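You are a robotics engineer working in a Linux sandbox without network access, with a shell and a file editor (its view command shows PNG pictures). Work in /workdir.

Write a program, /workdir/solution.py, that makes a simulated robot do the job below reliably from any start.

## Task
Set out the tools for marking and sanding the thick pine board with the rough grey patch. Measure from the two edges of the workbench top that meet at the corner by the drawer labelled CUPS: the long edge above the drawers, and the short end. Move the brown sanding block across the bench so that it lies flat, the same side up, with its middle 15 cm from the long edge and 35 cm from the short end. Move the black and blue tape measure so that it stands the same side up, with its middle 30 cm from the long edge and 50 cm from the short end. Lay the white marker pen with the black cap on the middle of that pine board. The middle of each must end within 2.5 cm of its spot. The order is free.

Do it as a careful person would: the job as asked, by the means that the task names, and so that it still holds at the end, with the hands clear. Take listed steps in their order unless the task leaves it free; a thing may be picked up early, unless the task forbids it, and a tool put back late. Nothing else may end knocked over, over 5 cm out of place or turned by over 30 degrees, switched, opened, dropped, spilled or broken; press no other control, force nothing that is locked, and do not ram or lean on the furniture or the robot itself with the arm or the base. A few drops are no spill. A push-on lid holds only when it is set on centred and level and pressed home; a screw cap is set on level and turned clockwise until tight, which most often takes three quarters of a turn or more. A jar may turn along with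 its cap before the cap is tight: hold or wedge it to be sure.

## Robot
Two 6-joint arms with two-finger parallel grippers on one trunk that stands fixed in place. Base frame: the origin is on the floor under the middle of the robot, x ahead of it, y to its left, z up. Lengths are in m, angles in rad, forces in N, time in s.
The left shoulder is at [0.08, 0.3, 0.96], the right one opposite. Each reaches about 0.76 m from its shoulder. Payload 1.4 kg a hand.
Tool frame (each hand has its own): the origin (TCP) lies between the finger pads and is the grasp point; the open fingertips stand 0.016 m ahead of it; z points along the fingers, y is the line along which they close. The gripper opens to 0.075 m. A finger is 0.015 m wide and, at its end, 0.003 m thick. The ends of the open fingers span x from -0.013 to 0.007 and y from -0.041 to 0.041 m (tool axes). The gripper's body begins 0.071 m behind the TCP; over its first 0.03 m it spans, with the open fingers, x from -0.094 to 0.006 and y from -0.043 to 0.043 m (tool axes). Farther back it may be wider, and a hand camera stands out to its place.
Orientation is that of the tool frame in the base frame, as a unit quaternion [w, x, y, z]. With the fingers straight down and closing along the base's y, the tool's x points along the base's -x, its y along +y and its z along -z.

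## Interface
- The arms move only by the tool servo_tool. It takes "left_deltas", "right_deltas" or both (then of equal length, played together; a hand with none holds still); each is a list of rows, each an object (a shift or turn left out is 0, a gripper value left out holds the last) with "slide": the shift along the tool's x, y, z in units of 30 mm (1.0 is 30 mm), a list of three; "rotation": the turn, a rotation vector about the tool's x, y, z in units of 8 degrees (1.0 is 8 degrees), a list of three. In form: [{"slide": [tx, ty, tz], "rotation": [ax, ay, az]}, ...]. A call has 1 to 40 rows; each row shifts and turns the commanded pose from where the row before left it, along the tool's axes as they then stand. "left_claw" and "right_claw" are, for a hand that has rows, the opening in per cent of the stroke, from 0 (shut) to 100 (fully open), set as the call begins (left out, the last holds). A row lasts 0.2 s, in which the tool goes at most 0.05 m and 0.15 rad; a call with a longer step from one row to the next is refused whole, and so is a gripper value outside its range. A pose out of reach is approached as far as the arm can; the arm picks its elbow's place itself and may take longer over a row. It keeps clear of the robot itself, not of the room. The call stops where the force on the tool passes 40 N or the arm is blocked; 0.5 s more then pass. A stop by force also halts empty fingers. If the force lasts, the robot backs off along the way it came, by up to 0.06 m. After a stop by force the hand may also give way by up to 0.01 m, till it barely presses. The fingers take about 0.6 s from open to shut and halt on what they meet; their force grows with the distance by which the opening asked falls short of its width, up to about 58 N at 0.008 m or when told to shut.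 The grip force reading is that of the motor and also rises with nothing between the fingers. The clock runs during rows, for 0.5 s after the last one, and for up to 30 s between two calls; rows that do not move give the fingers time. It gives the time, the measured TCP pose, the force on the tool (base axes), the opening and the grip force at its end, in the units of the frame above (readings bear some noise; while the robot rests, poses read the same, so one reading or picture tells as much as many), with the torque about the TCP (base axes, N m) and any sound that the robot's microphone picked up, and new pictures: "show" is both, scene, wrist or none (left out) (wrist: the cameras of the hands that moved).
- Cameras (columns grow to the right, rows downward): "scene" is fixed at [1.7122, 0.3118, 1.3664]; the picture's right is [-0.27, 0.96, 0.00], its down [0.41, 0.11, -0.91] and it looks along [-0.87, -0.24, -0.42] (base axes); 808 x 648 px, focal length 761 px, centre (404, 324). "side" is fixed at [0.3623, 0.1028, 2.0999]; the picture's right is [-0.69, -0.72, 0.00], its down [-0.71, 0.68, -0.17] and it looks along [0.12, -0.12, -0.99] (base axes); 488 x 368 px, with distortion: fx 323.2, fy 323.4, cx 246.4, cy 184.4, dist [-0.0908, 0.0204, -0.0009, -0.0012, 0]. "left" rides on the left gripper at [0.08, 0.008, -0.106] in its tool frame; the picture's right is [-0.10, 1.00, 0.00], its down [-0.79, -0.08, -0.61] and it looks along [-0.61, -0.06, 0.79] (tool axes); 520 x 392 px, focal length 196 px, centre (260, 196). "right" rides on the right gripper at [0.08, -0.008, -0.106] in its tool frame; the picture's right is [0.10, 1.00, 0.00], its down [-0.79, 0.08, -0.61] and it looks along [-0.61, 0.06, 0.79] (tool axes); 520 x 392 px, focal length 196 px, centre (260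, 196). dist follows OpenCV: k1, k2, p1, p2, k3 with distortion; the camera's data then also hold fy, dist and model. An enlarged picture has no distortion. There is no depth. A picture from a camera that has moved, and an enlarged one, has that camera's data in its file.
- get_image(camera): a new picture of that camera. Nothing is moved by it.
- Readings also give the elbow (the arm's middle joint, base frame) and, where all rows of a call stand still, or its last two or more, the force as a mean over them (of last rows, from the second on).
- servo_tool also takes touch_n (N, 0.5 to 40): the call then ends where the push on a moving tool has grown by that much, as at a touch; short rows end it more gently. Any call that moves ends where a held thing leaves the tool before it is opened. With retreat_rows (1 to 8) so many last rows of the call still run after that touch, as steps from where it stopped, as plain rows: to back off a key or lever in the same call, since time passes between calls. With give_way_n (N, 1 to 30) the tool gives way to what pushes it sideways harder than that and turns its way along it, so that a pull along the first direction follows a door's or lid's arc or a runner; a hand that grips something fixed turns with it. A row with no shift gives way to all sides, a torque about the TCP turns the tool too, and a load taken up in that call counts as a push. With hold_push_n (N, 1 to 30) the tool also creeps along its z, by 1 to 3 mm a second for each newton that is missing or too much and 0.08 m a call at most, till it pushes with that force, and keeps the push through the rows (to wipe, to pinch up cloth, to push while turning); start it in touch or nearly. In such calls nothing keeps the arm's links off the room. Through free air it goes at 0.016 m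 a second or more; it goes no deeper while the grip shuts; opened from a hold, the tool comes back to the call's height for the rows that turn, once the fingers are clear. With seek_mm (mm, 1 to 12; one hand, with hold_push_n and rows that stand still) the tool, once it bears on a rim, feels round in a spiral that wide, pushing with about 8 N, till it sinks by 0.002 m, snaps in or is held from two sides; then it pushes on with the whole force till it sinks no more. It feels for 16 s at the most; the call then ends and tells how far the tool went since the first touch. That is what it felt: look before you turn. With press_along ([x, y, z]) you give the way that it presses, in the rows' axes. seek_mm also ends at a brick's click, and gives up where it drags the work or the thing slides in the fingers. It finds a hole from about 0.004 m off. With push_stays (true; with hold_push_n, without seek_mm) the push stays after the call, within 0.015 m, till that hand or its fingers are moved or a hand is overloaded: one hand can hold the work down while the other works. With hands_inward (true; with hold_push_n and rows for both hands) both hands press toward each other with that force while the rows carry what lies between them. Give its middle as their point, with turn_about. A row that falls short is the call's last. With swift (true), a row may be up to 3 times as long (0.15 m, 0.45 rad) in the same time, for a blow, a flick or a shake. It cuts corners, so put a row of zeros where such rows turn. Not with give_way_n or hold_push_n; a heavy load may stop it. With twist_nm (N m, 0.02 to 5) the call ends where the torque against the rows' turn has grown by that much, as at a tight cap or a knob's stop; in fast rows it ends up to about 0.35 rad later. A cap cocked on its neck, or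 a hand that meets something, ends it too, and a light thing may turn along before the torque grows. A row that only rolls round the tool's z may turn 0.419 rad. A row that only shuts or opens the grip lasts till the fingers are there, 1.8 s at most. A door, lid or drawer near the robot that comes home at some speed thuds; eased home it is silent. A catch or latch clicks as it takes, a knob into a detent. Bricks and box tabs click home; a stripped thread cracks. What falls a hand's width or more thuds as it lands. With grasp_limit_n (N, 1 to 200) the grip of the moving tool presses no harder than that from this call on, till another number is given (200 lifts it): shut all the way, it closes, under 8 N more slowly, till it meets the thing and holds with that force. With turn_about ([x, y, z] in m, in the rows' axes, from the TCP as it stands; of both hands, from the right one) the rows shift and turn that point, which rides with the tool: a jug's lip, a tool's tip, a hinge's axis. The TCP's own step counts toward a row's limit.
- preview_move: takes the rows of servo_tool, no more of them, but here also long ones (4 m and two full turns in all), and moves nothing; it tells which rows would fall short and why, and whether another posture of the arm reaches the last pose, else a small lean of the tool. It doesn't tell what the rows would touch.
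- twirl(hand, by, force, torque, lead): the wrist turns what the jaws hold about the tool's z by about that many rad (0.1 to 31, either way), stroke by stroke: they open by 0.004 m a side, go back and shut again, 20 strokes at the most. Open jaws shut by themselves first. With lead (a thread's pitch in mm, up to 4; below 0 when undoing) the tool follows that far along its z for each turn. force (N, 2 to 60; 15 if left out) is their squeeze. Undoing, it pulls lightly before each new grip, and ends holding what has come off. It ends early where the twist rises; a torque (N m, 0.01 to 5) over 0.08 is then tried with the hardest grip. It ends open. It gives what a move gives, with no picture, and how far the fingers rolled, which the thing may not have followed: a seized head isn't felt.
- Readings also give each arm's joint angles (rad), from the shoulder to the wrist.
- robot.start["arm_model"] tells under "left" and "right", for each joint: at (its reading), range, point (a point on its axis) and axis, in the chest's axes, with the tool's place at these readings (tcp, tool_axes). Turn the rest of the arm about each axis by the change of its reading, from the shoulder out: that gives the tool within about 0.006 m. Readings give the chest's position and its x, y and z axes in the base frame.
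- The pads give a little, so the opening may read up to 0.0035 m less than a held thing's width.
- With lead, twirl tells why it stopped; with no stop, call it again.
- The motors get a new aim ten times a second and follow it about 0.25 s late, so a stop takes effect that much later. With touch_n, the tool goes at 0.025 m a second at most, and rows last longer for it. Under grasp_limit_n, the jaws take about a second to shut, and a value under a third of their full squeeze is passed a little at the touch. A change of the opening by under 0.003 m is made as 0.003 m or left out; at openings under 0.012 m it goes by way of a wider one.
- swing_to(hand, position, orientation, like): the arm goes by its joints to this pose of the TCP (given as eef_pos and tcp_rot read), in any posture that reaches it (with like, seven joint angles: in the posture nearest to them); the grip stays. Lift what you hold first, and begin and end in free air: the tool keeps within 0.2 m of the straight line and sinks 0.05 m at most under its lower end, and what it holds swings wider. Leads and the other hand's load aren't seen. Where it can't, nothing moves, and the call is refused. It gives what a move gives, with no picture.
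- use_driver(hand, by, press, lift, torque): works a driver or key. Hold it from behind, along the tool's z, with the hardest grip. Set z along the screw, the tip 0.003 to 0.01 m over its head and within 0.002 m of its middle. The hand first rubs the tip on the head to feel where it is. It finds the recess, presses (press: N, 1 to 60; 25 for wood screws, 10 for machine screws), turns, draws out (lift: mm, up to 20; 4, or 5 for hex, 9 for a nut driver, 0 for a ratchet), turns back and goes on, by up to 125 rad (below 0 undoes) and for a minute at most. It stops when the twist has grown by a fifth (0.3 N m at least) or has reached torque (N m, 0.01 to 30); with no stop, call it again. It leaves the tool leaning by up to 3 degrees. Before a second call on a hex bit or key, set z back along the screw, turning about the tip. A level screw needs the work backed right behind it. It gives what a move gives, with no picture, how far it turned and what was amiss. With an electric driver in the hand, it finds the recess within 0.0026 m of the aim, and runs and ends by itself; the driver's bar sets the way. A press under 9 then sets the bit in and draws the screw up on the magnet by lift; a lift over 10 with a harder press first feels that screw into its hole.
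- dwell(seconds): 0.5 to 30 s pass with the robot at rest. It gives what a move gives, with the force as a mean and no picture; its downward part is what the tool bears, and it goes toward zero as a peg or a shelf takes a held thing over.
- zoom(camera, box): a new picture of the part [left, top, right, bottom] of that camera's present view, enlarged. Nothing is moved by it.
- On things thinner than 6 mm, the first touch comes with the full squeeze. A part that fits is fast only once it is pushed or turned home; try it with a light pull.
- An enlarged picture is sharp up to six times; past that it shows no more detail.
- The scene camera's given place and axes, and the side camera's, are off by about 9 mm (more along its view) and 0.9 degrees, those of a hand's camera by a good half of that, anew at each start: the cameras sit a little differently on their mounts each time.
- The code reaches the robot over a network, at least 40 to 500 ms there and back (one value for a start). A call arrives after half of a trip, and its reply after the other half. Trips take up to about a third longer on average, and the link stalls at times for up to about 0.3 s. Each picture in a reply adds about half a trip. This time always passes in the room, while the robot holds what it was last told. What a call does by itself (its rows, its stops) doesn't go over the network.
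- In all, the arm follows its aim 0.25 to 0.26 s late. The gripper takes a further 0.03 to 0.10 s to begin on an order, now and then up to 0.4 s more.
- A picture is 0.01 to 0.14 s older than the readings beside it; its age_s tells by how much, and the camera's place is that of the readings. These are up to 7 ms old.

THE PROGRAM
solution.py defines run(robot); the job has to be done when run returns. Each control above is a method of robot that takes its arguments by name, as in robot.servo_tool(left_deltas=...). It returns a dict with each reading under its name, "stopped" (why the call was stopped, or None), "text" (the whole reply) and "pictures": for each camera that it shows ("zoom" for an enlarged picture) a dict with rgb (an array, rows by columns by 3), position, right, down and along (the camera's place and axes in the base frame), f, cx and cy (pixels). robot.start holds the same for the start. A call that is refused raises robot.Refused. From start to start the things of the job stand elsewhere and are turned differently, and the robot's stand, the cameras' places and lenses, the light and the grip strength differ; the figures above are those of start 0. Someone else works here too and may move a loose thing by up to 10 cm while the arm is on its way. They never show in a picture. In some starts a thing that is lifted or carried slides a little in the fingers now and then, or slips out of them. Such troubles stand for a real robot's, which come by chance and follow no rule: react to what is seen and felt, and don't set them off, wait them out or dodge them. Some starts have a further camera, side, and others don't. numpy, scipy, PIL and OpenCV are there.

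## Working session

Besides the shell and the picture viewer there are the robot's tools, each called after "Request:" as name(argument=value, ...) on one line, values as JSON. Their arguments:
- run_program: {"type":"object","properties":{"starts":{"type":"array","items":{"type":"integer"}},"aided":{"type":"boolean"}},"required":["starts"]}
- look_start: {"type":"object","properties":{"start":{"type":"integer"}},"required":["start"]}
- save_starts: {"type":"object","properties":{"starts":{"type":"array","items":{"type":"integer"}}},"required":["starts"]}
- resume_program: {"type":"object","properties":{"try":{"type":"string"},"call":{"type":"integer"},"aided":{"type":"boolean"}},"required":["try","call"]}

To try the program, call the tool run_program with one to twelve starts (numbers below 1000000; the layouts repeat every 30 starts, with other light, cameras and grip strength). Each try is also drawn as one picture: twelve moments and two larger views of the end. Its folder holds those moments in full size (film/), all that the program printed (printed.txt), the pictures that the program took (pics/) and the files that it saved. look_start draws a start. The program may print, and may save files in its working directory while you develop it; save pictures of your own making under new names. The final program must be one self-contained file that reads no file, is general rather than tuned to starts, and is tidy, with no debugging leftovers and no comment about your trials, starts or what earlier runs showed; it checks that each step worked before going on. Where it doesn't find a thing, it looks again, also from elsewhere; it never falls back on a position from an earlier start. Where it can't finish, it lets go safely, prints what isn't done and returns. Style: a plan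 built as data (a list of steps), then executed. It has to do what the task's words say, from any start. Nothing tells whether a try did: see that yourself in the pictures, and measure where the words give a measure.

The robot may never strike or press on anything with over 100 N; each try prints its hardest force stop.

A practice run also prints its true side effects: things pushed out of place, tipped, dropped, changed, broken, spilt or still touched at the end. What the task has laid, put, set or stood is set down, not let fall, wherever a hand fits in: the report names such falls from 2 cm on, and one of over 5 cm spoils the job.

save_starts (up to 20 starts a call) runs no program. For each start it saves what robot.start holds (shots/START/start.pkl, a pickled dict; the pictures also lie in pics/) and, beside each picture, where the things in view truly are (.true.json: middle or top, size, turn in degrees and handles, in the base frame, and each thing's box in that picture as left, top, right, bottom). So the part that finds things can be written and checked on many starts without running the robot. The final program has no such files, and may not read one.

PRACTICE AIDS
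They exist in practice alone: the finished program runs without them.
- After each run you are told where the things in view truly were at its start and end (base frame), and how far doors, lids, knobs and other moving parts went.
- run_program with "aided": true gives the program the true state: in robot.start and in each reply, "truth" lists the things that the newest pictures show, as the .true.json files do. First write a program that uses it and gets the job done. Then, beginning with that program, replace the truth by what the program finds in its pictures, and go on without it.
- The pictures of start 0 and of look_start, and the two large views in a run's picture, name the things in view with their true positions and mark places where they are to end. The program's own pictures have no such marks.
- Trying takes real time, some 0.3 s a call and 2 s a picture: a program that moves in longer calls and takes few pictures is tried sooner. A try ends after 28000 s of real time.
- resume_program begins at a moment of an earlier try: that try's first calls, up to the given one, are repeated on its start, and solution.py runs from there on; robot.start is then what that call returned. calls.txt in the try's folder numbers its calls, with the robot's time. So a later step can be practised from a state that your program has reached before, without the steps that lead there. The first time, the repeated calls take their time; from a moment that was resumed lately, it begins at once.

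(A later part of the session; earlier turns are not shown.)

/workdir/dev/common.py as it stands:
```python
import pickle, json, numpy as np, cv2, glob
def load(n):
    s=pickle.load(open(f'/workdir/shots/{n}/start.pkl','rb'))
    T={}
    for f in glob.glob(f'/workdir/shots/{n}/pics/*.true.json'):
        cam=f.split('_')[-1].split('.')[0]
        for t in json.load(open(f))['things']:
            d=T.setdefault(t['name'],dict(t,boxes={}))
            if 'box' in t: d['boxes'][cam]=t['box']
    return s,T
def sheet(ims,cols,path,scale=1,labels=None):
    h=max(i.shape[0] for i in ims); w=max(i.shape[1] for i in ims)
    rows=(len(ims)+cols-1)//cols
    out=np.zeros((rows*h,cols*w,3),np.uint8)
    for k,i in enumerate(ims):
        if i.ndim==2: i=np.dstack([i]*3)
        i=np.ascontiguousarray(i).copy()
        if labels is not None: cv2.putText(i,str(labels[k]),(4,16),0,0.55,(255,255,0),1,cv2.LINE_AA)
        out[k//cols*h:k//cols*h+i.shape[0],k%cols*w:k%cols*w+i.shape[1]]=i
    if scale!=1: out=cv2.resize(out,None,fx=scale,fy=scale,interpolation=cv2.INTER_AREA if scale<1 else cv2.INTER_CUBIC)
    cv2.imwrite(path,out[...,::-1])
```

View /workdir/view/a.png

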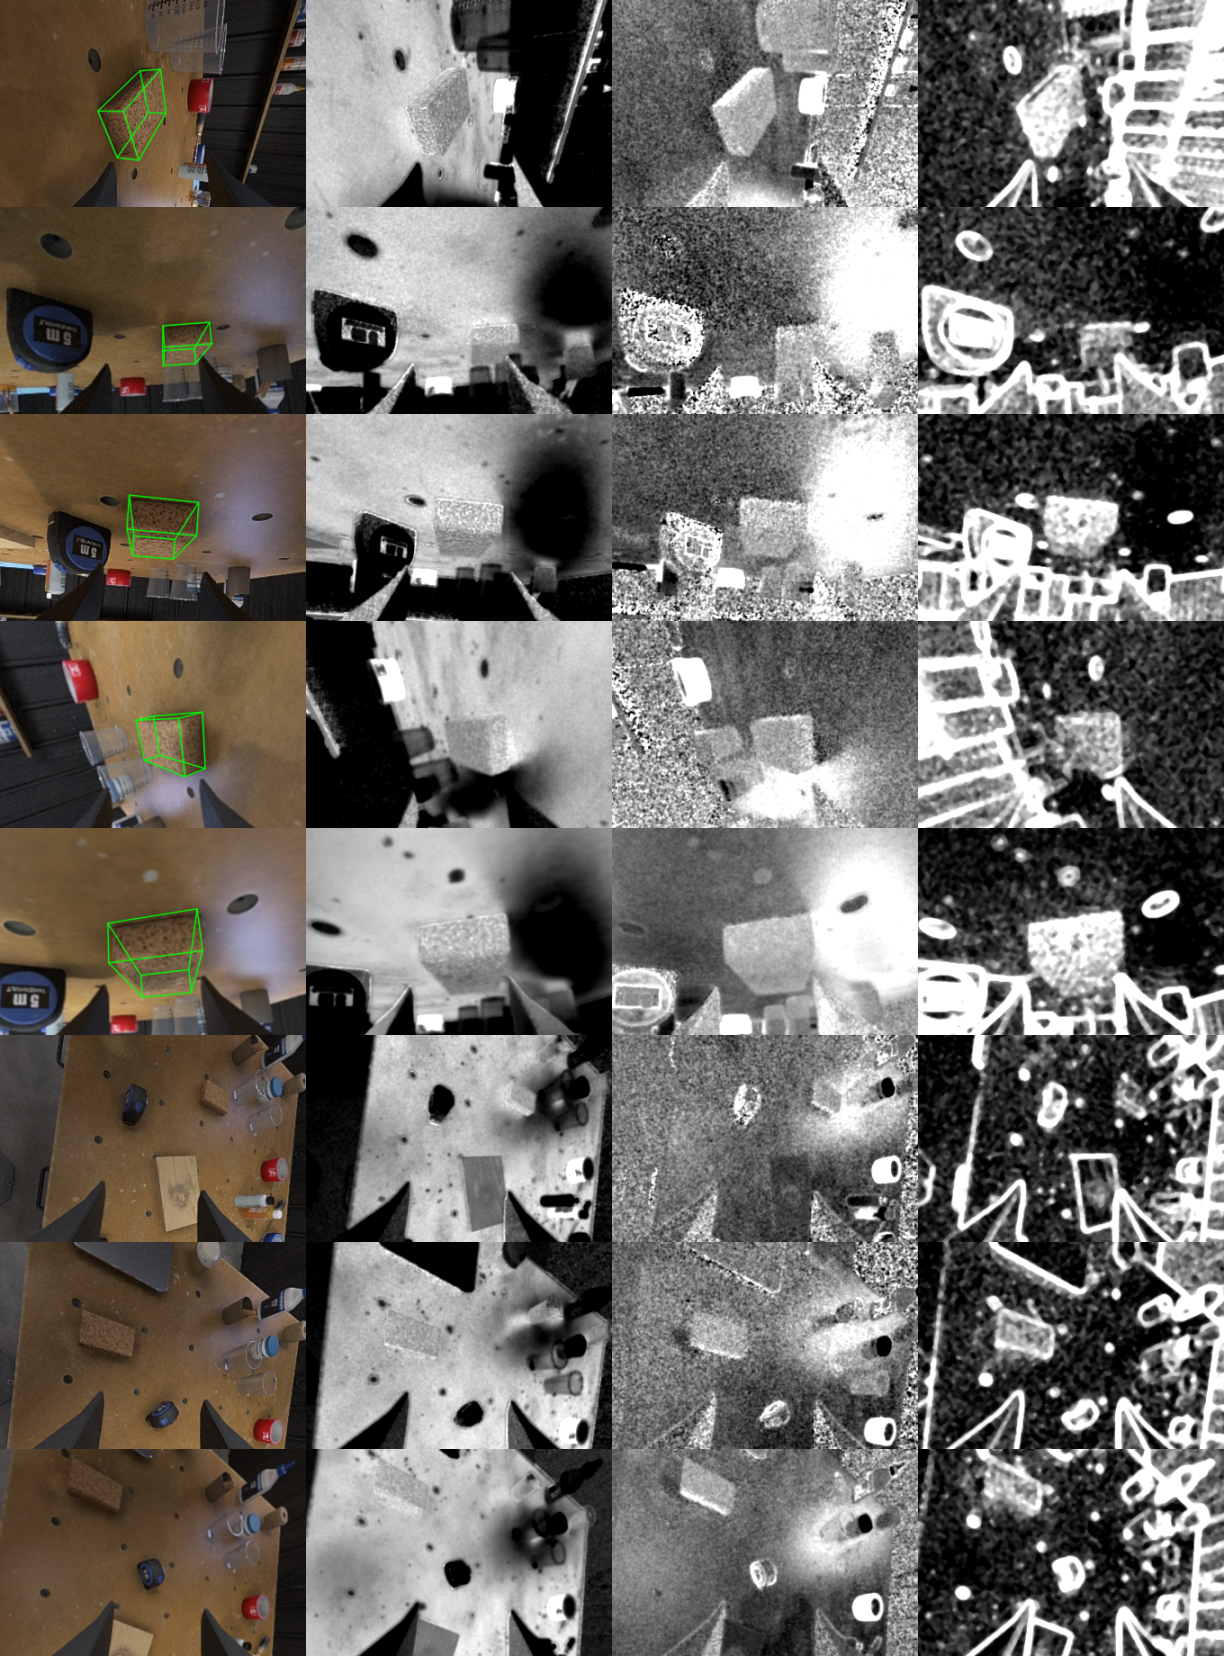

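```bash
cd /workdir/dev; ls -la . src ds | head -80; cat src/10_kin.py src/15_hand.py src/18_things.py
```

```text
.:
total 168
drwxr-xr-x 4 agent agent  4096 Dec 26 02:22 .
drwxr-xr-x 8 agent agent  4096 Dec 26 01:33 ..
-rw-r--r-- 1 agent agent 51148 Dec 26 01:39 D.pkl
-rw-r--r-- 1 agent agent  1041 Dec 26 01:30 common.py
-rw-r--r-- 1 agent agent  2825 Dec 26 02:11 devtail.py
drwxr-xr-x 2 agent agent  4096 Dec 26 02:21 ds
-rw-r--r-- 1 agent agent  1008 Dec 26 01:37 exp1.py
-rw-r--r-- 1 agent agent  3425 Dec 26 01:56 exp2.py
-rw-r--r-- 1 agent agent  1285 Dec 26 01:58 exp3.py
-rw-r--r-- 1 agent agent  1646 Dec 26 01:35 kin.py
-rw-r--r-- 1 agent agent  2877 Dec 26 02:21 lib.py
-rw-r--r-- 1 agent agent  2655 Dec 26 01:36 mot.py
-rw-r--r-- 1 agent agent   468 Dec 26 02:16 res.py
drwxr-xr-x 2 agent agent  4096 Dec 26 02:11 src
-rw-r--r-- 1 agent agent  1674 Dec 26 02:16 stub.py
-rw-r--r-- 1 agent agent  1712 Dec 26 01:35 t1.py
-rw-r--r-- 1 agent agent   774 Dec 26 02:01 t10.py
-rw-r--r-- 1 agent agent  1718 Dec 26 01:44 t2.py
-rw-r--r-- 1 agent agent  1010 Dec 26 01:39 t3.py
-rw-r--r-- 1 agent agent  1425 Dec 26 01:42 t4.py
-rw-r--r-- 1 agent agent   573 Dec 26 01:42 t5.py
-rw-r--r-- 1 agent agent  2433 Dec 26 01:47 t6.py
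-rw-r--r-- 1 agent agent  1432 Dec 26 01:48 t7.py
-rw-r--r-- 1 agent agent   356 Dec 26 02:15 t8.py
-rw-r--r-- 1 agent agent  1477 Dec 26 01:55 t9.py
-rw-r--r-- 1 agent agent  1337 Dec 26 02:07 tp.py
-rw-r--r-- 1 agent agent   560 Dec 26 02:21 v1.py
-rw-r--r-- 1 agent agent  1617 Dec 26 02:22 v2.py
-rw-r--r-- 1 agent agent   992 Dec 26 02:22 v3.py
-rw-r--r-- 1 agent agent  3463 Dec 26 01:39 vis.py

ds:
total 344276
drwxr-xr-x 2 agent agent     4096 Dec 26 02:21 .
drwxr-xr-x 4 agent agent     4096 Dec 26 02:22 ..
-rw-r--r-- 1 agent agent 35088392 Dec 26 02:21 008_start28.pkl
-rw-r--r-- 1 agent agent 25296860 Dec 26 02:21 008_start4.pkl
-rw-r--r-- 1 agent agent 30191118 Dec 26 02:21 009_start121.pkl
-rw-r--r-- 1 agent agent 35904630 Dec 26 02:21 009_start125.pkl
-rw-r--r-- 1 agent agent 35088414 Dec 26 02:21 009_start129.pkl
-rw-r--r-- 1 agent agent 30191118 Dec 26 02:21 009_start130.pkl
-rw-r--r-- 1 agent agent 22848246 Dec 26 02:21 009_start131.pkl
-rw-r--r-- 1 agent agent 33455982 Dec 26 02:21 009_start135.pkl
-rw-r--r-- 1 agent agent 25296894 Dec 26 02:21 009_start136.pkl
-rw-r--r-- 1 agent agent 31007334 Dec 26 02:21 009_start140.pkl
-rw-r--r-- 1 agent agent 25296894 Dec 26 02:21 009_start142.pkl
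-rw-r--r-- 1 agent agent 22848246 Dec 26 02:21 009_start145.pkl

src:
total 72
drwxr-xr-x 2 agent agent  4096 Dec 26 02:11 .
drwxr-xr-x 4 agent agent  4096 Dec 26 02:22 ..
-rw-r--r-- 1 agent agent  4649 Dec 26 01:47 10_kin.py
-rw-r--r-- 1 agent agent  1290 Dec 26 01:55 15_hand.py
-rw-r--r-- 1 agent agent  1531 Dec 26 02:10 18_things.py
-rw-r--r-- 1 agent agent 13336 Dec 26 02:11 20_cal.py
-rw-r--r-- 1 agent agent  5495 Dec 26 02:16 30_arm.py
-rw-r--r-- 1 agent agent 13511 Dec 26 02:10 50_plan.py
-rw-r--r-- 1 agent agent  7474 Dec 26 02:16 60_job.py
import itertools
from dataclasses import dataclass, field, replace

import cv2
import numpy as np
from scipy import ndimage
from scipy.optimize import least_squares
from scipy.spatial.transform import Rotation

# ----------------------------------------------------------------------------------------------
# The arms. Joints are counted alike for both: swivel, shoulder, elbow, pitch, yaw, roll.
# ----------------------------------------------------------------------------------------------
HANDS = ("left", "right")
SIDE = {"left": 1.0, "right": -1.0}
ARM_BASE = {hand: np.array([0.06, 0.3 * SIDE[hand], 0.96]) for hand in HANDS}
SHOULDER, UPPER_ARM, FOREARM, FOREARM_BEND, WRIST = 0.02, 0.264, 0.25224, 0.24017, 0.074
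WRIST_TO_TCP = np.array([0.044, 0.0, 0.1663])
JOINT_MIN = np.array([-2.58, -1.535, 0.035, -1.535, -1.535, -2.059])
JOINT_MAX = np.array([2.58, 2.059, 3.054, 1.535, 1.535, 2.059])
FINGERS_DOWN = np.diag([-1.0, 1.0, -1.0])
STROKE = 0.075
UP = np.array([0.0, 0.0, 1.0])


def turn(axis, angle):
    """Rotation matrices about x, y or z (axis 0, 1 or 2) for an angle or an array of angles."""
    angle = np.asarray(angle, float)
    i, j = (axis + 1) % 3, (axis + 2) % 3
    matrix = np.zeros(angle.shape + (3, 3))
    matrix[..., axis, axis] = 1.0
    matrix[..., i, i] = matrix[..., j, j] = np.cos(angle)
    matrix[..., j, i] = np.sin(angle)
    matrix[..., i, j] = -np.sin(angle)
    return matrix


def small_turn(vector):
    return Rotation.from_rotvec(vector.reshape(-1, 3)).as_matrix().reshape(vector.shape + (3,))


def apply(matrix, vector):
    return np.einsum("...ij,...j->...i", matrix, vector)


def transposed(matrix):
    return np.swapaxes(matrix, -1, -2)


def wrap(angle, period=2 * np.pi):
    return (angle + period / 2) % period - period / 2


def tool_axes(heading, lean, roll=0.0):
    """Fingers down, leaning by `lean` toward `heading`, then rolled about their own line."""
    return turn(2, heading) @ turn(1, -np.asarray(lean)) @ turn(2, roll) @ FINGERS_DOWN


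def forward(q):
    """Place and axes of the tool, from the arm's base."""
    upper, fore, wrist = np.moveaxis(np.cumsum(q[..., 1:4], -1), -1, 0)
    fore = fore - FOREARM_BEND
    out = SHOULDER + UPPER_ARM * np.sin(upper) + FOREARM * np.sin(fore) + WRIST * np.sin(wrist)
    up = UPPER_ARM * np.cos(upper) + FOREARM * np.cos(fore) + WRIST * np.cos(wrist)
    axes = turn(2, q[..., 0]) @ turn(1, wrist - np.pi) @ turn(0, q[..., 4]) @ turn(2, q[..., 5])
    axes = axes @ FINGERS_DOWN
    centre = np.stack([out * np.cos(q[..., 0]), out * np.sin(q[..., 0]), up], -1)
    return centre + axes @ WRIST_TO_TCP, axes


def inverse(place, axes):
    """Joint angles for a tool pose, and how far (m) the arm could still stretch there."""
    centre = place - axes @ WRIST_TO_TCP
    swivel = np.arctan2(centre[..., 1], centre[..., 0])
    local = turn(2, -swivel) @ axes @ FINGERS_DOWN
    wrist = np.pi + np.arctan2(local[..., 0, 2], local[..., 2, 2])
    out = np.hypot(centre[..., 0], centre[..., 1]) - SHOULDER - WRIST * np.sin(wrist)
    up = centre[..., 2] - WRIST * np.cos(wrist)
    span = np.hypot(out, up)
    bend = np.arccos(np.clip((span**2 - UPPER_ARM**2 - FOREARM**2) / (2 * UPPER_ARM * FOREARM), -1, 1))
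    upper = np.arctan2(out, up) - np.arctan2(FOREARM * np.sin(bend), UPPER_ARM + FOREARM * np.cos(bend))
    elbow = bend + FOREARM_BEND
    q = np.stack([swivel, upper, elbow, wrist - upper - elbow,
                  np.arcsin(np.clip(-local[..., 1, 2], -1, 1)),
                  np.arctan2(local[..., 1, 0], local[..., 1, 1])], -1)
    return q, UPPER_ARM + FOREARM - span


def gravity_load(q):
    """Relative torque of the arm's weight on each joint."""
    upper, fore, wrist = np.moveaxis(np.cumsum(q[..., 1:4], -1), -1, 0)
    pitch = np.sin(wrist) * np.cos(q[..., 4])
    elbow = np.sin(fore - FOREARM_BEND) + 0.25 * pitch
    none = np.zeros_like(pitch)
    return np.stack([none, np.sin(upper) + 0.7 * elbow, elbow, pitch,
                     np.sin(q[..., 4]) * np.cos(wrist), none], -1)


def read_joints(reply, hand):
    a, side = reply[hand + "_joint angles"], SIDE[hand]
    return np.array([-side * a[0], a[1], a[3], a[4], side * (a[5] - np.pi / 2), side * a[6]])


def straight(start, end, step=0.01, angle=0.05):
    """Poses along the straight way between two tool poses, both included."""
    spin = Rotation.from_matrix(start[1].T @ end[1]).as_rotvec()
    count = max(np.linalg.norm(end[0] - start[0]) / step, np.linalg.norm(spin) / angle, 1)
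    share = np.linspace(0, 1, int(np.ceil(count)) + 1)[:, None]
    return start[0] + share * (end[0] - start[0]), start[1] @ small_turn(share * spin)



def box_corners(low, high):
    return np.array(list(itertools.product(*zip(low, high))), float)


def hand_parts(opening):
    """The corners of the two fingers, the gripper's body and its motor, in the tool frame."""
    finger = np.vstack([box_corners((-0.012, 0, 0.016), (0.006, 0.003, 0.016))[::2],
                        [[0.006, 0, -0.071], [0.004, 0.028, -0.071], [0.004, 0.028, -0.06],
                         [-0.094, 0, -0.06], [-0.094, 0.02, -0.06], [-0.094, 0.02, -0.071]]])
    finger = finger + [0, opening / 2, 0]
    return [finger * [1, -1, 1], finger,
            box_corners((-0.094, -0.043, -0.101), (0.006, 0.043, -0.06)),
            box_corners((-0.074, -0.025, -0.14), (-0.014, 0.025, -0.1))]


def hand_points(opening, camera_mount):
    """Points all over the hand and its camera, in the tool frame."""
    place, axes = camera_mount
    camera = place + box_corners((-0.011, -0.011, -0.024), (0.011, 0.011, 0.0)) @ axes.T
    share = np.linspace(0, 1, 7)[:, None]
    points = np.vstack([a + share * (b - a) for part in hand_parts(opening)
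                        for a, b in itertools.combinations(part, 2)])
    points = points[np.unique(np.round(points / 0.015), axis=0, return_index=True)[1]]
    return np.vstack([points, *hand_parts(opening), camera])


# ----------------------------------------------------------------------------------------------
# The things of the job. A thing's pose is x, y, z of the middle of its foot, and its yaw.
# ----------------------------------------------------------------------------------------------
@dataclass(frozen=True)
class Kind:
    name: str
    size: tuple
    tip_heights: tuple = ()   # where the fingertips may take it, above its foot; the best first
    grip_offsets: tuple = ()  # how far before its middle they may take it
    twists: tuple = (0,)      # degrees by which the closing fingers may turn it
    tilts: tuple = (0,)       # degrees by which its far end may stand up as it is set down

    def footprint(self, step=0.01):
        along, across = (np.linspace(-side / 2, side / 2, int(side / step) + 2) for side in self.size[:2])
        return np.array(list(itertools.product(along, across, [0.0])))


BLOCK = Kind("sanding block", (0.11, 0.062, 0.03), (0.006, 0.012, 0.017), (0, 0.012, 0.024, 0.036))
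TAPE = Kind("tape measure", (0.072, 0.032, 0.067), (0.022, 0.03), (0, 0.008), (0, -8, 8, -16, 16, -24, 24, -32, 32))
MARKER = Kind("marker pen", (0.135, 0.02, 0.018), (0.0,), (0, 0.012, 0.024, 0.036, 0.046, 0.056), (0, -10, 10),
              (0, 4, 8, 12))
BOARD = Kind("pine board", (0.2, 0.14, 0.019))
MOVED = (TAPE, BLOCK, MARKER)


def posed(pose, points):
    """Points of a thing's frame in the bench frame, for one pose or many."""
    return pose[..., None, :3] + points @ transposed(turn(2, pose[..., 3]))
```

```bash
cd /workdir/dev; cat src/20_cal.py
```

```text
# ----------------------------------------------------------------------------------------------
# Pictures and calibration. Everything is reckoned in the bench frame: its origin is one of the
# dog holes in the top, x runs away from the long edge, y toward the CUPS end and z up.
# ----------------------------------------------------------------------------------------------
BENCH_HEIGHT = 0.9
HOLE_PITCH = 0.1524
OPEN_FINGERTIPS = np.array([[0.003, -0.039, 0.015], [0.003, 0.039, 0.015]])


@dataclass
class Shot:
    """A picture with its lens and the camera's pose in the bench frame."""
    camera: str
    rgb: np.ndarray
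    f: float
    centre: np.ndarray
    joints: np.ndarray = None
    opening: float = STROKE
    place: np.ndarray = None
    axes: np.ndarray = None
    hidden: np.ndarray = None

    def pixels(self, points):
        return self.project((points - self.place) @ self.axes)

    def project(self, local):
        return local[..., :2] / np.maximum(local[..., 2:], 1e-3) * self.f + self.centre

    def rays(self, pixels):
        flat = (pixels - self.centre) / self.f
        return np.concatenate([flat, np.ones(flat.shape[:-1] + (1,))], -1)

    def sample(self, image, points):
        """An image's values at a table of points, and whether each is in view."""
        pixels = np.clip(self.pixels(points), -9, 9999).astype(np.float32)
        seen = cv2.remap(np.uint8(~self.hidden), pixels, None, cv2.INTER_NEAREST) > 0
        return cv2.remap(image, pixels, None, cv2.INTER_LINEAR, borderMode=cv2.BORDER_REPLICATE), seen

    def on_bench(self, pixels):
        return meet_bench(self.place, self.rays(pixels) @ self.axes.T)


def meet_bench(place, rays):
    return (place - rays * place[..., 2:] / np.minimum(rays[..., 2:], -1e-3))[..., :2]


def find_holes(shot):
    """Pixels of the dark spots of a dog hole's size that wood surrounds on all sides."""
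    cell = 0.0025
    reach = min(4.5 * shot.place[2], 0.8) if shot.camera in HANDS else 0.7
    middle = shot.place[:2] if shot.camera in HANDS else shot.on_bench(shot.centre)
    offsets = np.arange(-reach, reach, cell)
    points = np.stack(np.meshgrid(middle[0] + offsets, middle[1] + offsets, [0.0], indexing="ij"), -1)[:, :, 0]
    top, seen = shot.sample(cv2.GaussianBlur(shot.rgb, (0, 0), 0.6).astype(np.float32), points)
    away = np.linalg.norm(points - shot.place, axis=-1)
    seen &= (shot.place[2] > 0.2 * away) & (away**2 < 0.012 * shot.f * shot.place[2])
    top = cv2.GaussianBlur(top * seen[..., None], (0, 0), 0.003 / cell)
    red = top[..., 0] + 3
    angles = np.arange(12) * np.pi / 6
    shifts = np.round(0.02 / cell * np.c_[np.cos(angles), np.sin(angles)]).astype(int)
    rim = np.array([np.roll(red, shift, (0, 1)) for shift in shifts])
    rim_blue = np.mean([np.roll(top[..., 2], shift, (0, 1)) for shift in shifts], 0)
    core = cv2.GaussianBlur(red, (0, 0), 0.003 / cell)
    hole = (core < 0.84 * rim.min(0)) & (rim.min(0) > 0.72 * rim.mean(0)) & (rim_blue < 0.9 * rim.mean(0))
    hole &= (core == cv2.erode(core, np.ones((7, 7)))) & (top[..., 2] > 0.5 * top[..., 0])
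    holes = []
    for i, j in np.argwhere(hole[8:-8, 8:-8]) + 8:
        window = np.s_[i - 7:i + 8, j - 7:j + 8]
        depth = rim[:, i, j].mean() - core[i, j]
        weight = np.clip((rim[:, i, j].mean() - red[window]) / depth - 0.35, 0, 0.35)
        holes.append(np.tensordot(weight, points[window], 2) / weight.sum())
    return shot.pixels(np.reshape(holes, (-1, 3)))


class Calibration:
    """A Kalman filter over the robot's stand and the errors of its joints and camera mounts.

    It is fed with the dog holes and the fingers that the pictures show, and tells where a tool
    or a camera truly is in the bench frame.
    """

    def __init__(self, start):
        degree = np.pi / 180
        priors = {"stand": ([0, 0, -BENCH_HEIGHT, 0], [0.03, 0.03, 0.004, 3 * degree])}
        self.mounts = {}
        for camera, picture in start["pictures"].items():
            place = np.array(picture["position"], float)
            axes = np.array([picture["right"], picture["down"], picture["along"]]).T
            axes = Rotation.from_matrix(axes).as_matrix()
            if camera in HANDS:
                tcp, tool = forward(read_joints(start, camera))
                place, axes = tool.T @ (place - ARM_BASE[camera] - tcp), tool.T @ axes
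                priors[camera, "mount"] = np.zeros(6), [0.005] * 3 + [0.5 * degree] * 3
                priors[camera, "base"] = np.zeros(5), [0.015, 0.008, 0.008, 0.4 * degree, 0.7 * degree]
                priors[camera, "zero"] = np.zeros(6), np.array([0.8, 1, 1.5, 3, 3, 3]) * degree
                priors[camera, "sag"] = (np.array([0, 0.4, 0.7, 0.5, 0.3, 0]) * degree,
                                         np.array([0.01, 0.5, 0.9, 0.8, 0.6, 0.01]) * degree)
                priors[camera, "play"] = np.zeros(6), np.array([0.12, 0.12, 0.12, 0.25, 0.25, 0.25]) * degree
            else:
                priors[camera, "mount"] = np.zeros(6), [0.012] * 3 + [0.8 * degree] * 3
            self.mounts[camera] = place, axes
        ends = np.cumsum([len(mean) for mean, _ in priors.values()])
        self.at = {key: slice(end - len(priors[key][0]), end) for key, end in zip(priors, ends)}
        self.state = np.concatenate([mean for mean, _ in priors.values()])
        self.prior_spread = np.concatenate([spread for _, spread in priors.values()])
        self.covariance = np.diag(self.prior_spread**2)
        self.last_joints = {}
        self.anchored = False
        self.random = np.random.default_rng(0)

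    def _stand(self, state):
        stand = state[..., self.at["stand"]]
        return stand[..., :3], turn(2, stand[..., 3])

    def _base(self, hand, state):
        place, axes = self._stand(state)
        error = state[..., self.at[hand, "base"]]
        return (place + apply(axes, ARM_BASE[hand] + error[..., :3]),
                axes @ turn(0, error[..., 3]) @ turn(1, error[..., 4]))

    def _joint_error(self, hand, q, state):
        zero, play, sag = (state[..., self.at[hand, part]] for part in ("zero", "play", "sag"))
        return zero + play + sag * gravity_load(q)

    def _mount(self, camera, state):
        error = state[..., self.at[camera, "mount"]]
        place, axes = self.mounts[camera]
        return place + error[..., :3], small_turn(error[..., 3:]) @ axes

    def base(self, hand):
        return self._base(hand, self.state)[0]

    def mount(self, camera):
        return self._mount(camera, self.state)

    def tool(self, hand, q, state=None):
        """The true pose of the tool at joint readings q."""
        state = self.state if state is None else state
        base, base_axes = self._base(hand, state)
        place, axes = forward(q + self._joint_error(hand, q, state))
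        return base + apply(base_axes, place), base_axes @ axes

    def joints(self, hand, place, axes):
        """The joint readings that give a true pose, and the reach (m) left in hand there."""
        base, base_axes = self._base(hand, self.state)
        true, stretch = inverse((place - base) @ base_axes, base_axes.T @ axes)
        q = true - self._joint_error(hand, true, self.state)
        bend = np.maximum(q[..., 2] - FOREARM_BEND, 0)
        stretch = np.minimum(stretch, (UPPER_ARM + FOREARM) * (1 - np.cos(bend / 2)))
        swing = np.minimum(q - JOINT_MIN, JOINT_MAX - q).min(-1)
        return q, np.minimum(stretch, 0.12 * swing)

    def camera(self, shot, state=None):
        state = self.state if state is None else state
        carrier = self.tool(shot.camera, shot.joints, state) if shot.camera in HANDS else self._stand(state)
        place, axes = self._mount(shot.camera, state)
        return carrier[0] + apply(carrier[1], place), carrier[1] @ axes

    def _update(self, predict, seen, noise, guess):
        """Iterated, outlier-proof update. Gives the state, its covariance, the misfits and a cost."""
        state, step = guess, 1e-5
        for _ in range(5):
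            trials = predict(np.vstack([state, state + step * np.eye(len(state))]))
            slope = (trials[1:] - trials[0]).reshape(len(state), -1).T / step
            misfit = seen - trials[0]
            spread = np.repeat(noise**2 + np.sum(misfit**2, -1) / 8, 2)
            total = slope @ self.covariance @ slope.T + np.diag(spread)
            gain = np.linalg.solve(total, slope @ self.covariance).T
            state = self.state + gain @ (misfit.ravel() + slope @ (state - self.state))
        change = state - self.state
        return (state, self.covariance - gain @ total @ gain.T,
                np.linalg.norm(seen - predict(state[None])[0], axis=-1),
                change @ np.linalg.solve(self.covariance, change))

    def _loosen(self, hand, q):
        """What is known of the play in the joints fades as the arm moves on."""
        keep = np.exp(-np.linalg.norm(q - self.last_joints.get(hand, q)) / 0.6)
        self.last_joints[hand] = q
        play = self.at[hand, "play"]
        self.state[play] *= keep
        self.covariance[play] *= keep
        self.covariance[:, play] *= keep
        self.covariance[play, play] += np.diag((1 - keep**2) * self.prior_spread[play]**2)

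    def _hidden(self, shot):
        """The pixels in which a hand's camera sees its own gripper."""
        place, axes = self.mount(shot.camera)
        mask = np.zeros(shot.rgb.shape[:2], np.uint8)
        for part in hand_parts(shot.opening) if shot.camera in HANDS else ():
            cv2.fillConvexPoly(mask, cv2.convexHull(np.int32(shot.project((part - place) @ axes).round())), 1)
        return cv2.dilate(mask, np.ones((5, 5))) > 0

    def register(self, shot):
        """Learn from the holes in a picture and set its pose. Gives the number of holes that fit."""
        if shot.camera in HANDS:
            self._loosen(shot.camera, shot.joints)
        shot.hidden = self._hidden(shot)
        shot.place, shot.axes = self.camera(shot)
        holes = find_holes(shot)
        if len(holes) < (2 if self.anchored else 6):
            return 0
        draws = self.random.normal(size=(3000, len(self.state))) @ np.linalg.cholesky(self.covariance).T
        trials = self.state + np.vstack([0 * draws[0], draws])

        def spots(states):
            place, axes = self.camera(shot, states)
            return meet_bench(place[..., None, :], shot.rays(holes) @ transposed(axes))

        found = spots(trials)
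        if not self.anchored:
            phase = np.angle(np.exp(2j * np.pi * found / HOLE_PITCH).sum(1)) * HOLE_PITCH / (2 * np.pi)
            trials[:, :2] -= phase
            found -= phase[:, None]
        scores = np.exp(-np.sum(wrap(found, HOLE_PITCH)**2, -1) / (2 * 0.015**2)).sum(1)
        results = []
        for guess in trials[np.argsort(-scores)[:4]]:
            if not self.anchored:
                self.state[:2] = guess[:2]
            for tolerance in (0.03, 0.012):
                found = spots(guess)
                near = np.linalg.norm(wrap(found, HOLE_PITCH), axis=-1) < tolerance
                if near.sum() < 2:
                    break
                grid = np.c_[np.round(found[near] / HOLE_PITCH) * HOLE_PITCH, np.zeros(near.sum())]

                def predict(states):
                    place, axes = self.camera(shot, states)
                    return shot.project((grid - place[:, None]) @ axes)

                guess, covariance, misfit, cost = self._update(predict, holes[near], 0.6, guess)
            else:
                fitting = int(np.sum(misfit < 2.0))
                results.append((6 * fitting - cost, fitting, guess, covariance))
        merit, fitting, state, covariance = max(results, key=lambda result: result[0], default=(0, 0, 0, 0))
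        if merit <= 0 or fitting < max(2 if self.anchored else 6, len(holes) / 3):
            return 0
        self.state, self.covariance, self.anchored = state, covariance, True
        shot.place, shot.axes = self.camera(shot)
        return fitting

    def register_fingers(self, shots):
        """Learn a hand camera's mount from its open fingertips, which stay dark against the wood."""
        shot = shots[0]

        def predict(states):
            place, axes = self._mount(shot.camera, states)
            return shot.project((OPEN_FINGERTIPS - place[:, None]) @ axes)

        colours = np.array([cv2.GaussianBlur(shot.rgb, (0, 0), 0.7) for shot in shots], float)
        warmth = (colours[..., 0] - colours[..., 2]).max(0)
        expected = predict(self.state[None])[0]
        column, row = expected.mean(0).astype(int)
        wood = np.median(warmth[row - 25:row + 25, column - 35:column + 35])
        parts = ndimage.label(warmth < 0.4 * wood)[0]
        gripper = np.argwhere(parts == parts[-40, column])[:, ::-1]
        tips = []
        for tip in expected:
            near = gripper[np.linalg.norm(gripper - tip, axis=1) < 25]
            if not len(near) or not parts[-40, column]:
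                return False
            top = near[:, 1].min()
            tips.append([near[near[:, 1] <= top + 1, 0].mean(), top - 0.5])
        state, covariance, misfit, cost = self._update(predict, np.array(tips), 1.0, self.state)
        if misfit.max() > 3.0 or cost > 25:
            return False
        self.state, self.covariance = state, covariance
        return True
```

```bash
cd /workdir/dev; cat src/30_arm.py; cat stub.py devtail.py lib.py
```

```text
# ----------------------------------------------------------------------------------------------
# Driving an arm.
# ----------------------------------------------------------------------------------------------
ROW_SHIFT, ROW_TURN, ROWS_A_CALL = 0.03, np.radians(8), 40
# Postures of the left arm, in degrees: swivel, shoulder, elbow, the fingers' lean, yaw and roll.
PARKED = (35, 0, 80, 15, 0, 0)
VIEWS = ((-20, 26, 52, 20, 30, -90), (-30, 11, 46, 42, 30, -110),
         (-10, 29, 34, 35, -35, 100), (-35, 26, 52, 20, -30, 90))


def posture(hand, swivel, shoulder, elbow, lean, yaw, roll):
    side = SIDE[hand]
    return np.radians([side * swivel, shoulder, elbow, 180 - lean - shoulder - elbow, side * yaw, side * roll])


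class Arm:
    """One arm with its gripper and camera, driven by where its tool truly is."""

    def __init__(self, robot, hand, calibration):
        self.robot, self.hand, self.calibration = robot, hand, calibration
        self.reply = robot.start
        self.aim = forward(self.joints)

    @property
    def joints(self):
        return read_joints(self.reply, self.hand)

    @property
    def pose(self):
        return self.calibration.tool(self.hand, self.joints)

    @property
    def opening(self):
        return self.reply[self.hand + "_opening"]

    @property
    def trail(self):
        """How far the soft joints leave the tool behind its command."""
        return self.aim[0] - forward(self.joints)[0]

    def follow(self, places, axes, rest=1, **options):
        """Play commanded poses, one a row. Tells whether the arm got through them."""
        places, axes = np.vstack([self.aim[0], places]), np.concatenate([self.aim[1][None], axes])
        back = transposed(axes[:-1])
        slides = apply(back, np.diff(places, axis=0)) / ROW_SHIFT
        turns = Rotation.from_matrix(back @ axes[1:]).as_rotvec() / ROW_TURN
        rows = [{"slide": s.tolist(), "rotation": t.tolist()} for s, t in zip(slides, turns)]
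        rows += [{"slide": [0, 0, 0]}] * rest
        for first in range(0, len(rows), ROWS_A_CALL):
            batch = {self.hand + "_deltas": rows[first:first + ROWS_A_CALL]}
            self.reply = self.robot.servo_tool(**batch, **options)
            if self.reply["stopped"] or "out of reach" in self.reply["text"]:
                self.aim = forward(self.joints)
                return False
        self.aim = places[-1], axes[-1]
        return True

    def swing(self, q):
        """Go by the joints to the readings q."""
        start = inverse(*self.aim)[0]
        places, axes = forward(np.linspace(start, q, 60))
        shift = np.linalg.norm(np.diff(places, axis=0), axis=-1).max() / 0.035
        spin = Rotation.from_matrix(transposed(axes[:-1]) @ axes[1:]).magnitude().max() / 0.12
        return self.follow(*forward(np.linspace(start, q, int(59 * max(shift, spin)) + 2)[1:]), rest=2)

    def command(self, place, axes, trail):
        """The command, kept within the arm's range, that brings the tool to a true pose."""
        place, axes = forward(self.calibration.joints(self.hand, place, axes)[0])
        q = inverse(place + trail, axes)[0]
        return forward(np.clip(q, JOINT_MIN + 0.005, JOINT_MAX - 0.005))

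    def trace(self, places, axes, step=0.01, trail=0.0):
        """Go through true poses, `step` metres a row at most."""
        stops = [self.aim, *zip(*self.command(places, axes, trail))]
        legs = [straight(a, b, step / 4, 0.015) for a, b in zip(stops, stops[1:])]
        places, axes = (np.concatenate([leg[part][1:] for leg in legs]) for part in (0, 1))
        return self.follow(places[::-4][::-1], axes[::-4][::-1])

    def slide(self, place, axes, step=0.01, trail=None):
        return self.trace(place[None], axes[None], step, self.trail if trail is None else trail)

    def settle(self, place, axes, within=0.004):
        """Go straight to a true pose, and make up for what the joints fall short."""
        trail = self.trail
        for _ in range(3):
            if np.linalg.norm(self.pose[0] - place) > within:
                self.slide(place, axes, trail=trail)
                trail = (trail + self.trail) / 2

    def touch_down(self, place, axes, bearing=None):
        """Lower the tool to about a true pose, until it sinks no farther.

        The command is then left `bearing` above the tool, so that a load is handed over; or, with
        none given, where the tool barely presses.
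        """
        self.slide(place + 0.008 * UP, axes)
        trail, depth = self.trail, 0.002
        self.slide(place - depth * UP, axes, 0.005, trail)
        for _ in range(7):
            height, depth = self.pose[0][2], depth + 0.004
            self.slide(place - depth * UP, axes, 0.005, trail)
            if height - self.pose[0][2] < 0.0012 and height < place[2] + depth:
                break
        if bearing is not None:
            trail = np.r_[self.trail[:2], bearing]
        self.slide(np.r_[place[:2], self.pose[0][2]], axes, 0.005, trail)

    def grip(self, opening, **options):
        options[self.hand + "_claw"] = float(np.clip(100 * opening / STROKE, 0, 100))
        return self.follow(self.aim[0][None], self.aim[1][None], rest=6, **options)

    def shoot(self):
        picture = self.robot.get_image(camera=self.hand)["pictures"][self.hand]
        shot = Shot(self.hand, picture["rgb"], picture["f"], np.array([picture["cx"], picture["cy"]]) - 0.5,
                    self.joints, self.opening)
        return shot


class Bench:
    def __init__(self, robot, calibration):
        self.robot, self.calibration = robot, calibration
        self.things, self.corner, self.clutter = {}, np.zeros(2), Terrain(np.array([-1.0,-1.0]),np.zeros((440,400),np.float32))
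        self.fingers=set()
    def truth(self,k):
        t=self.robot.truth[k.name]; p=np.array(t['centre'])-self.o
        return np.array([p[0],p[1],0.019 if k==MARKER and p[2]>0.02 else 0,np.radians(t['yaw'])])
    def survey(self, shots):
        cal=self.calibration
        for h in HANDS:
            if h not in self.fingers and cal.register_fingers([s for s in shots if s.camera==h]): self.fingers.add(h)
        order=[shots[i] for i in (2,1,0,3,6,5,4,7)]
        w=[s for s in order if not cal.register(s)]; w2=[s for s in w if not cal.register(s)]
        LOG('survey fingers',self.fingers,'unreg',len(w),len(w2))
        self.robot.get_image(camera='side'); self.robot.get_image(camera='scene')
        e=self.robot.truth['workbench end']['top']; c=np.array([e[0]-0.49,e[1]+0.21]); L=c+[0.086,-0.143]; o=-cal.state[:2]; self.o=np.r_[o+wrap(L-o,HOLE_PITCH),0.9]
        self.corner=c=c-self.o[:2]
        self.things={k:self.truth(k) for k in (*MOVED,BOARD)}
        self.clutter=Terrain(np.array([-1.0,-1.0]),np.zeros((440,400),np.float32)).with_things({Kind('scale',(0.22,0.17,0.03)):np.r_[c+[0.17,-0.12],0,0],Kind('t',(0.06,0.06,0.06)):np.r_[c+[0.37,-0.07],0,0],Kind('c',(0.06,0.06,0.1)):np.r_[c+[0.54,-0.30],0,0]},0)
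    def check(self,kind,shot):
        LOG('   holes',self.calibration.register(shot))
        p=self.truth(kind); d=p-self.things[kind]
        return p if np.linalg.norm(d[:2])<0.025 else None


import pickle, functools, traceback, time as _time
_LINES=[]
def LOG(*a): _LINES.append(' '.join(str(x) for x in a))
np.set_printoptions(precision=1,suppress=True,linewidth=200)
class Recorder:
    def __init__(s, robot):
        s._r=robot; s.start=robot.start; s.Refused=robot.Refused; s.log=[('start',{},robot.start,'')]; s.truth={}; s.tag=''; s._see(robot.start)
    def _see(s,r):
        for t in r.get('truth') or []: s.truth[t['name']]=t
    def __getattr__(s,name):
        f=getattr(s._r,name)
        def call(**kw):
            r=f(**kw); s.log.append((name,{k:v for k,v in kw.items() if 'deltas' not in k},r,s.tag)); s._see(r)
            if r.get('stopped') or 'out of reach' in r.get('text',''): LOG('   !!',len(s.log)-1,r.get('stopped') or [l for l in r['text'].split('\n') if 'out of reach' in l])
            return r
        return call
def show(m):
    g=m.grasp; return '%s%s c%.1f L%.0f o%.0f z%.0f y%.0f>%.0f h%.0f'%(m.kind.name[:2],'~' if m.dragged else '',m.cost,np.degrees(np.arccos(-g.axes[2,2])),-g.place[0]*1000,g.place[2]*1000,np.degrees(wrap(m.start[3])),np.degrees(wrap(m.end[3])),m.route[0,2]*1000)+g.hand[0].upper()
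def _wrap(cls,name,before=None,after=None):
    f=getattr(cls,name)
    def g(self,*a,**k):
        if before: before(self,*a,**k)
        r=f(self,*a,**k)
        if after: after(self,r,*a,**k)
        return r
    setattr(cls,name,g)
def _slid(arm,r,places,axes,*a,**k):
    p,R=arm.pose; LOG('     #%d err'%(len(arm.robot.log)-1),(p-places[-1])*1000,np.degrees(Rotation.from_matrix(R@axes[-1].T).as_rotvec()),'z %.1f'%(p[2]*1000),'trail',arm.trail*1000,'F',np.array(arm.reply[arm.hand+'_wrist_force']),'open %.1f'%(arm.opening*1000))
_wrap(Arm,'trace',after=_slid)
_wrap(Arm,'grip',after=lambda arm,r,*a,**k: LOG('     grip %.1f %.0fN z %.1f'%(arm.opening*1000,arm.reply[arm.hand+'_grip_force'],arm.pose[0][2]*1000)))
def _begin(name):
    def f(job,move=None):
        r=job.arms['left'].robot; r.tag=(name,move.kind.name if move else None); LOG(name,show(move) if move and name=='approach' else '','#%d'%len(r.log))
    return f
def _end(job,res,move):
    r=job.arms['left'].robot
    if r.truth and hasattr(job.bench,'o'):
        r.get_image(camera='side'); t=r.truth[move.kind.name]; LOG('   true',(np.array(t['centre'])-job.bench.o-np.r_[move.end[:2],0])*1000,t['yaw'],t['tilt'])
for _n in ('approach','take','carry','set_down','press','draw','leave'): _wrap(Job,_n,before=_begin(_n),after=_end)
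_wrap(Job,'survey',before=_begin('survey'))
_run=run
def run(robot):
    robot=Recorder(robot); t0=_time.process_time()
    try: _run(robot)
    except Exception: LOG(traceback.format_exc()); print(traceback.format_exc()[-600:])
    LOG('cpu',_time.process_time()-t0)
    open('log.txt','w').write('\n'.join(_LINES)+'\n'); pickle.dump(robot.log,open('log.pkl','wb'))
import glob,time,sys,pickle,os
for f in sorted(glob.glob('/workdir/dev/src/*.py')): exec(compile(open(f).read(),f,'exec'))
from common import sheet
np.set_printoptions(precision=1,suppress=True,linewidth=200)
KINDS={k.name:k for k in (*MOVED,BOARD)}
def events(d):
    L=pickle.load(open(d+'/log.pkl','rb')); last={h:L[0][2] for h in HANDS}; T={}; ev=[]; cur=[]
    for i,(n,kw,r,tag) in enumerate(L):
        for t in r.get('truth') or []: T[t['name']]=t
        if n in('servo_tool','dwell'): last={h:r for h in HANDS}
        if n=='get_image' and kw['camera'] in HANDS:
            h=kw['camera']; p=r['pictures'][h]; s=Shot(h,p['rgb'],p['f'],np.array([p['cx'],p['cy']])-0.5,read_joints(last[h],h),last[h][h+'_opening'])
            if tag[0]=='survey': cur.append(s)
            else: ev.append([tag[0],KINDS[tag[1]],s,dict(T),i])
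        if n=='get_image' and kw['camera']=='side' and cur: ev.append(['survey',None,cur,dict(T),i]); cur=[]
    return L[0][2],ev
def build(d):
    start,ev=events(d); cal=Calibration(start); out=[]; fingers=set()
    for tag,k,s,T,i in ev:
        if tag=='survey':
            for h in HANDS:
                if h not in fingers and cal.register_fingers([x for x in s if x.camera==h]): fingers.add(h)
            w=[s[j] for j in (2,1,0,3,6,5,4,7) if not cal.register(s[j])]; n=len([x for x in w if not cal.register(x)])
            e=T['workbench end']['top']; c=np.array([e[0]-0.49,e[1]+0.21]); o=-cal.state[:2]; o=np.r_[o+wrap(c+[0.086,-0.143]-o,HOLE_PITCH),0.9]
        else: n=cal.register(s)
        things={}
        for name,kk in KINDS.items():
            p=np.array(T[name]['centre'])-o; things[kk.name]=np.array([p[0],p[1],round(p[2]-kk.size[2]/2,3) if p[2]-kk.size[2]/2>0.004 else 0,np.radians(T[name]['yaw'])])
        out.append(dict(run=d.split('/')[-1],i=i,tag=tag,kind=k and k.name,shots=[vars(x) for x in (s if tag=='survey' else [s])],things=things,corner=c-o[:2],n=n,base=cal.base('left')))
    os.makedirs('/workdir/dev/ds',exist_ok=True); pickle.dump(out,open('/workdir/dev/ds/'+d.split('/')[-1]+'.pkl','wb'))
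def data(pat='*',tags=None):
    for f in sorted(glob.glob(f'/workdir/dev/ds/{pat}.pkl')):
        for e in pickle.load(open(f,'rb')):
            if tags is None or e['tag'] in tags:
                e['shots']=[Shot(**x) for x in e['shots']]; e['things']={KINDS[k]:v for k,v in e['things'].items()}; e['kind']=KINDS.get(e['kind']); yield e
def draw(im,s,k,pose,col=(0,255,0),scale=1):
    c=box_corners((-k.size[0]/2,-k.size[1]/2,0),(k.size[0]/2,k.size[1]/2,k.size[2])); px=(s.pixels(posed(pose,c))+0.5)*scale-0.5
    for a,b in itertools.combinations(range(8),2):
        if bin(a^b).count('1')==1: cv2.line(im,tuple(np.clip(px[a]*16,-1e5,1e5).astype(int).tolist()),tuple(np.clip(px[b]*16,-1e5,1e5).astype(int).tolist()),col,1,cv2.LINE_AA,4)
if __name__=='__main__':
    for d in sys.argv[1:]: build(d)
```

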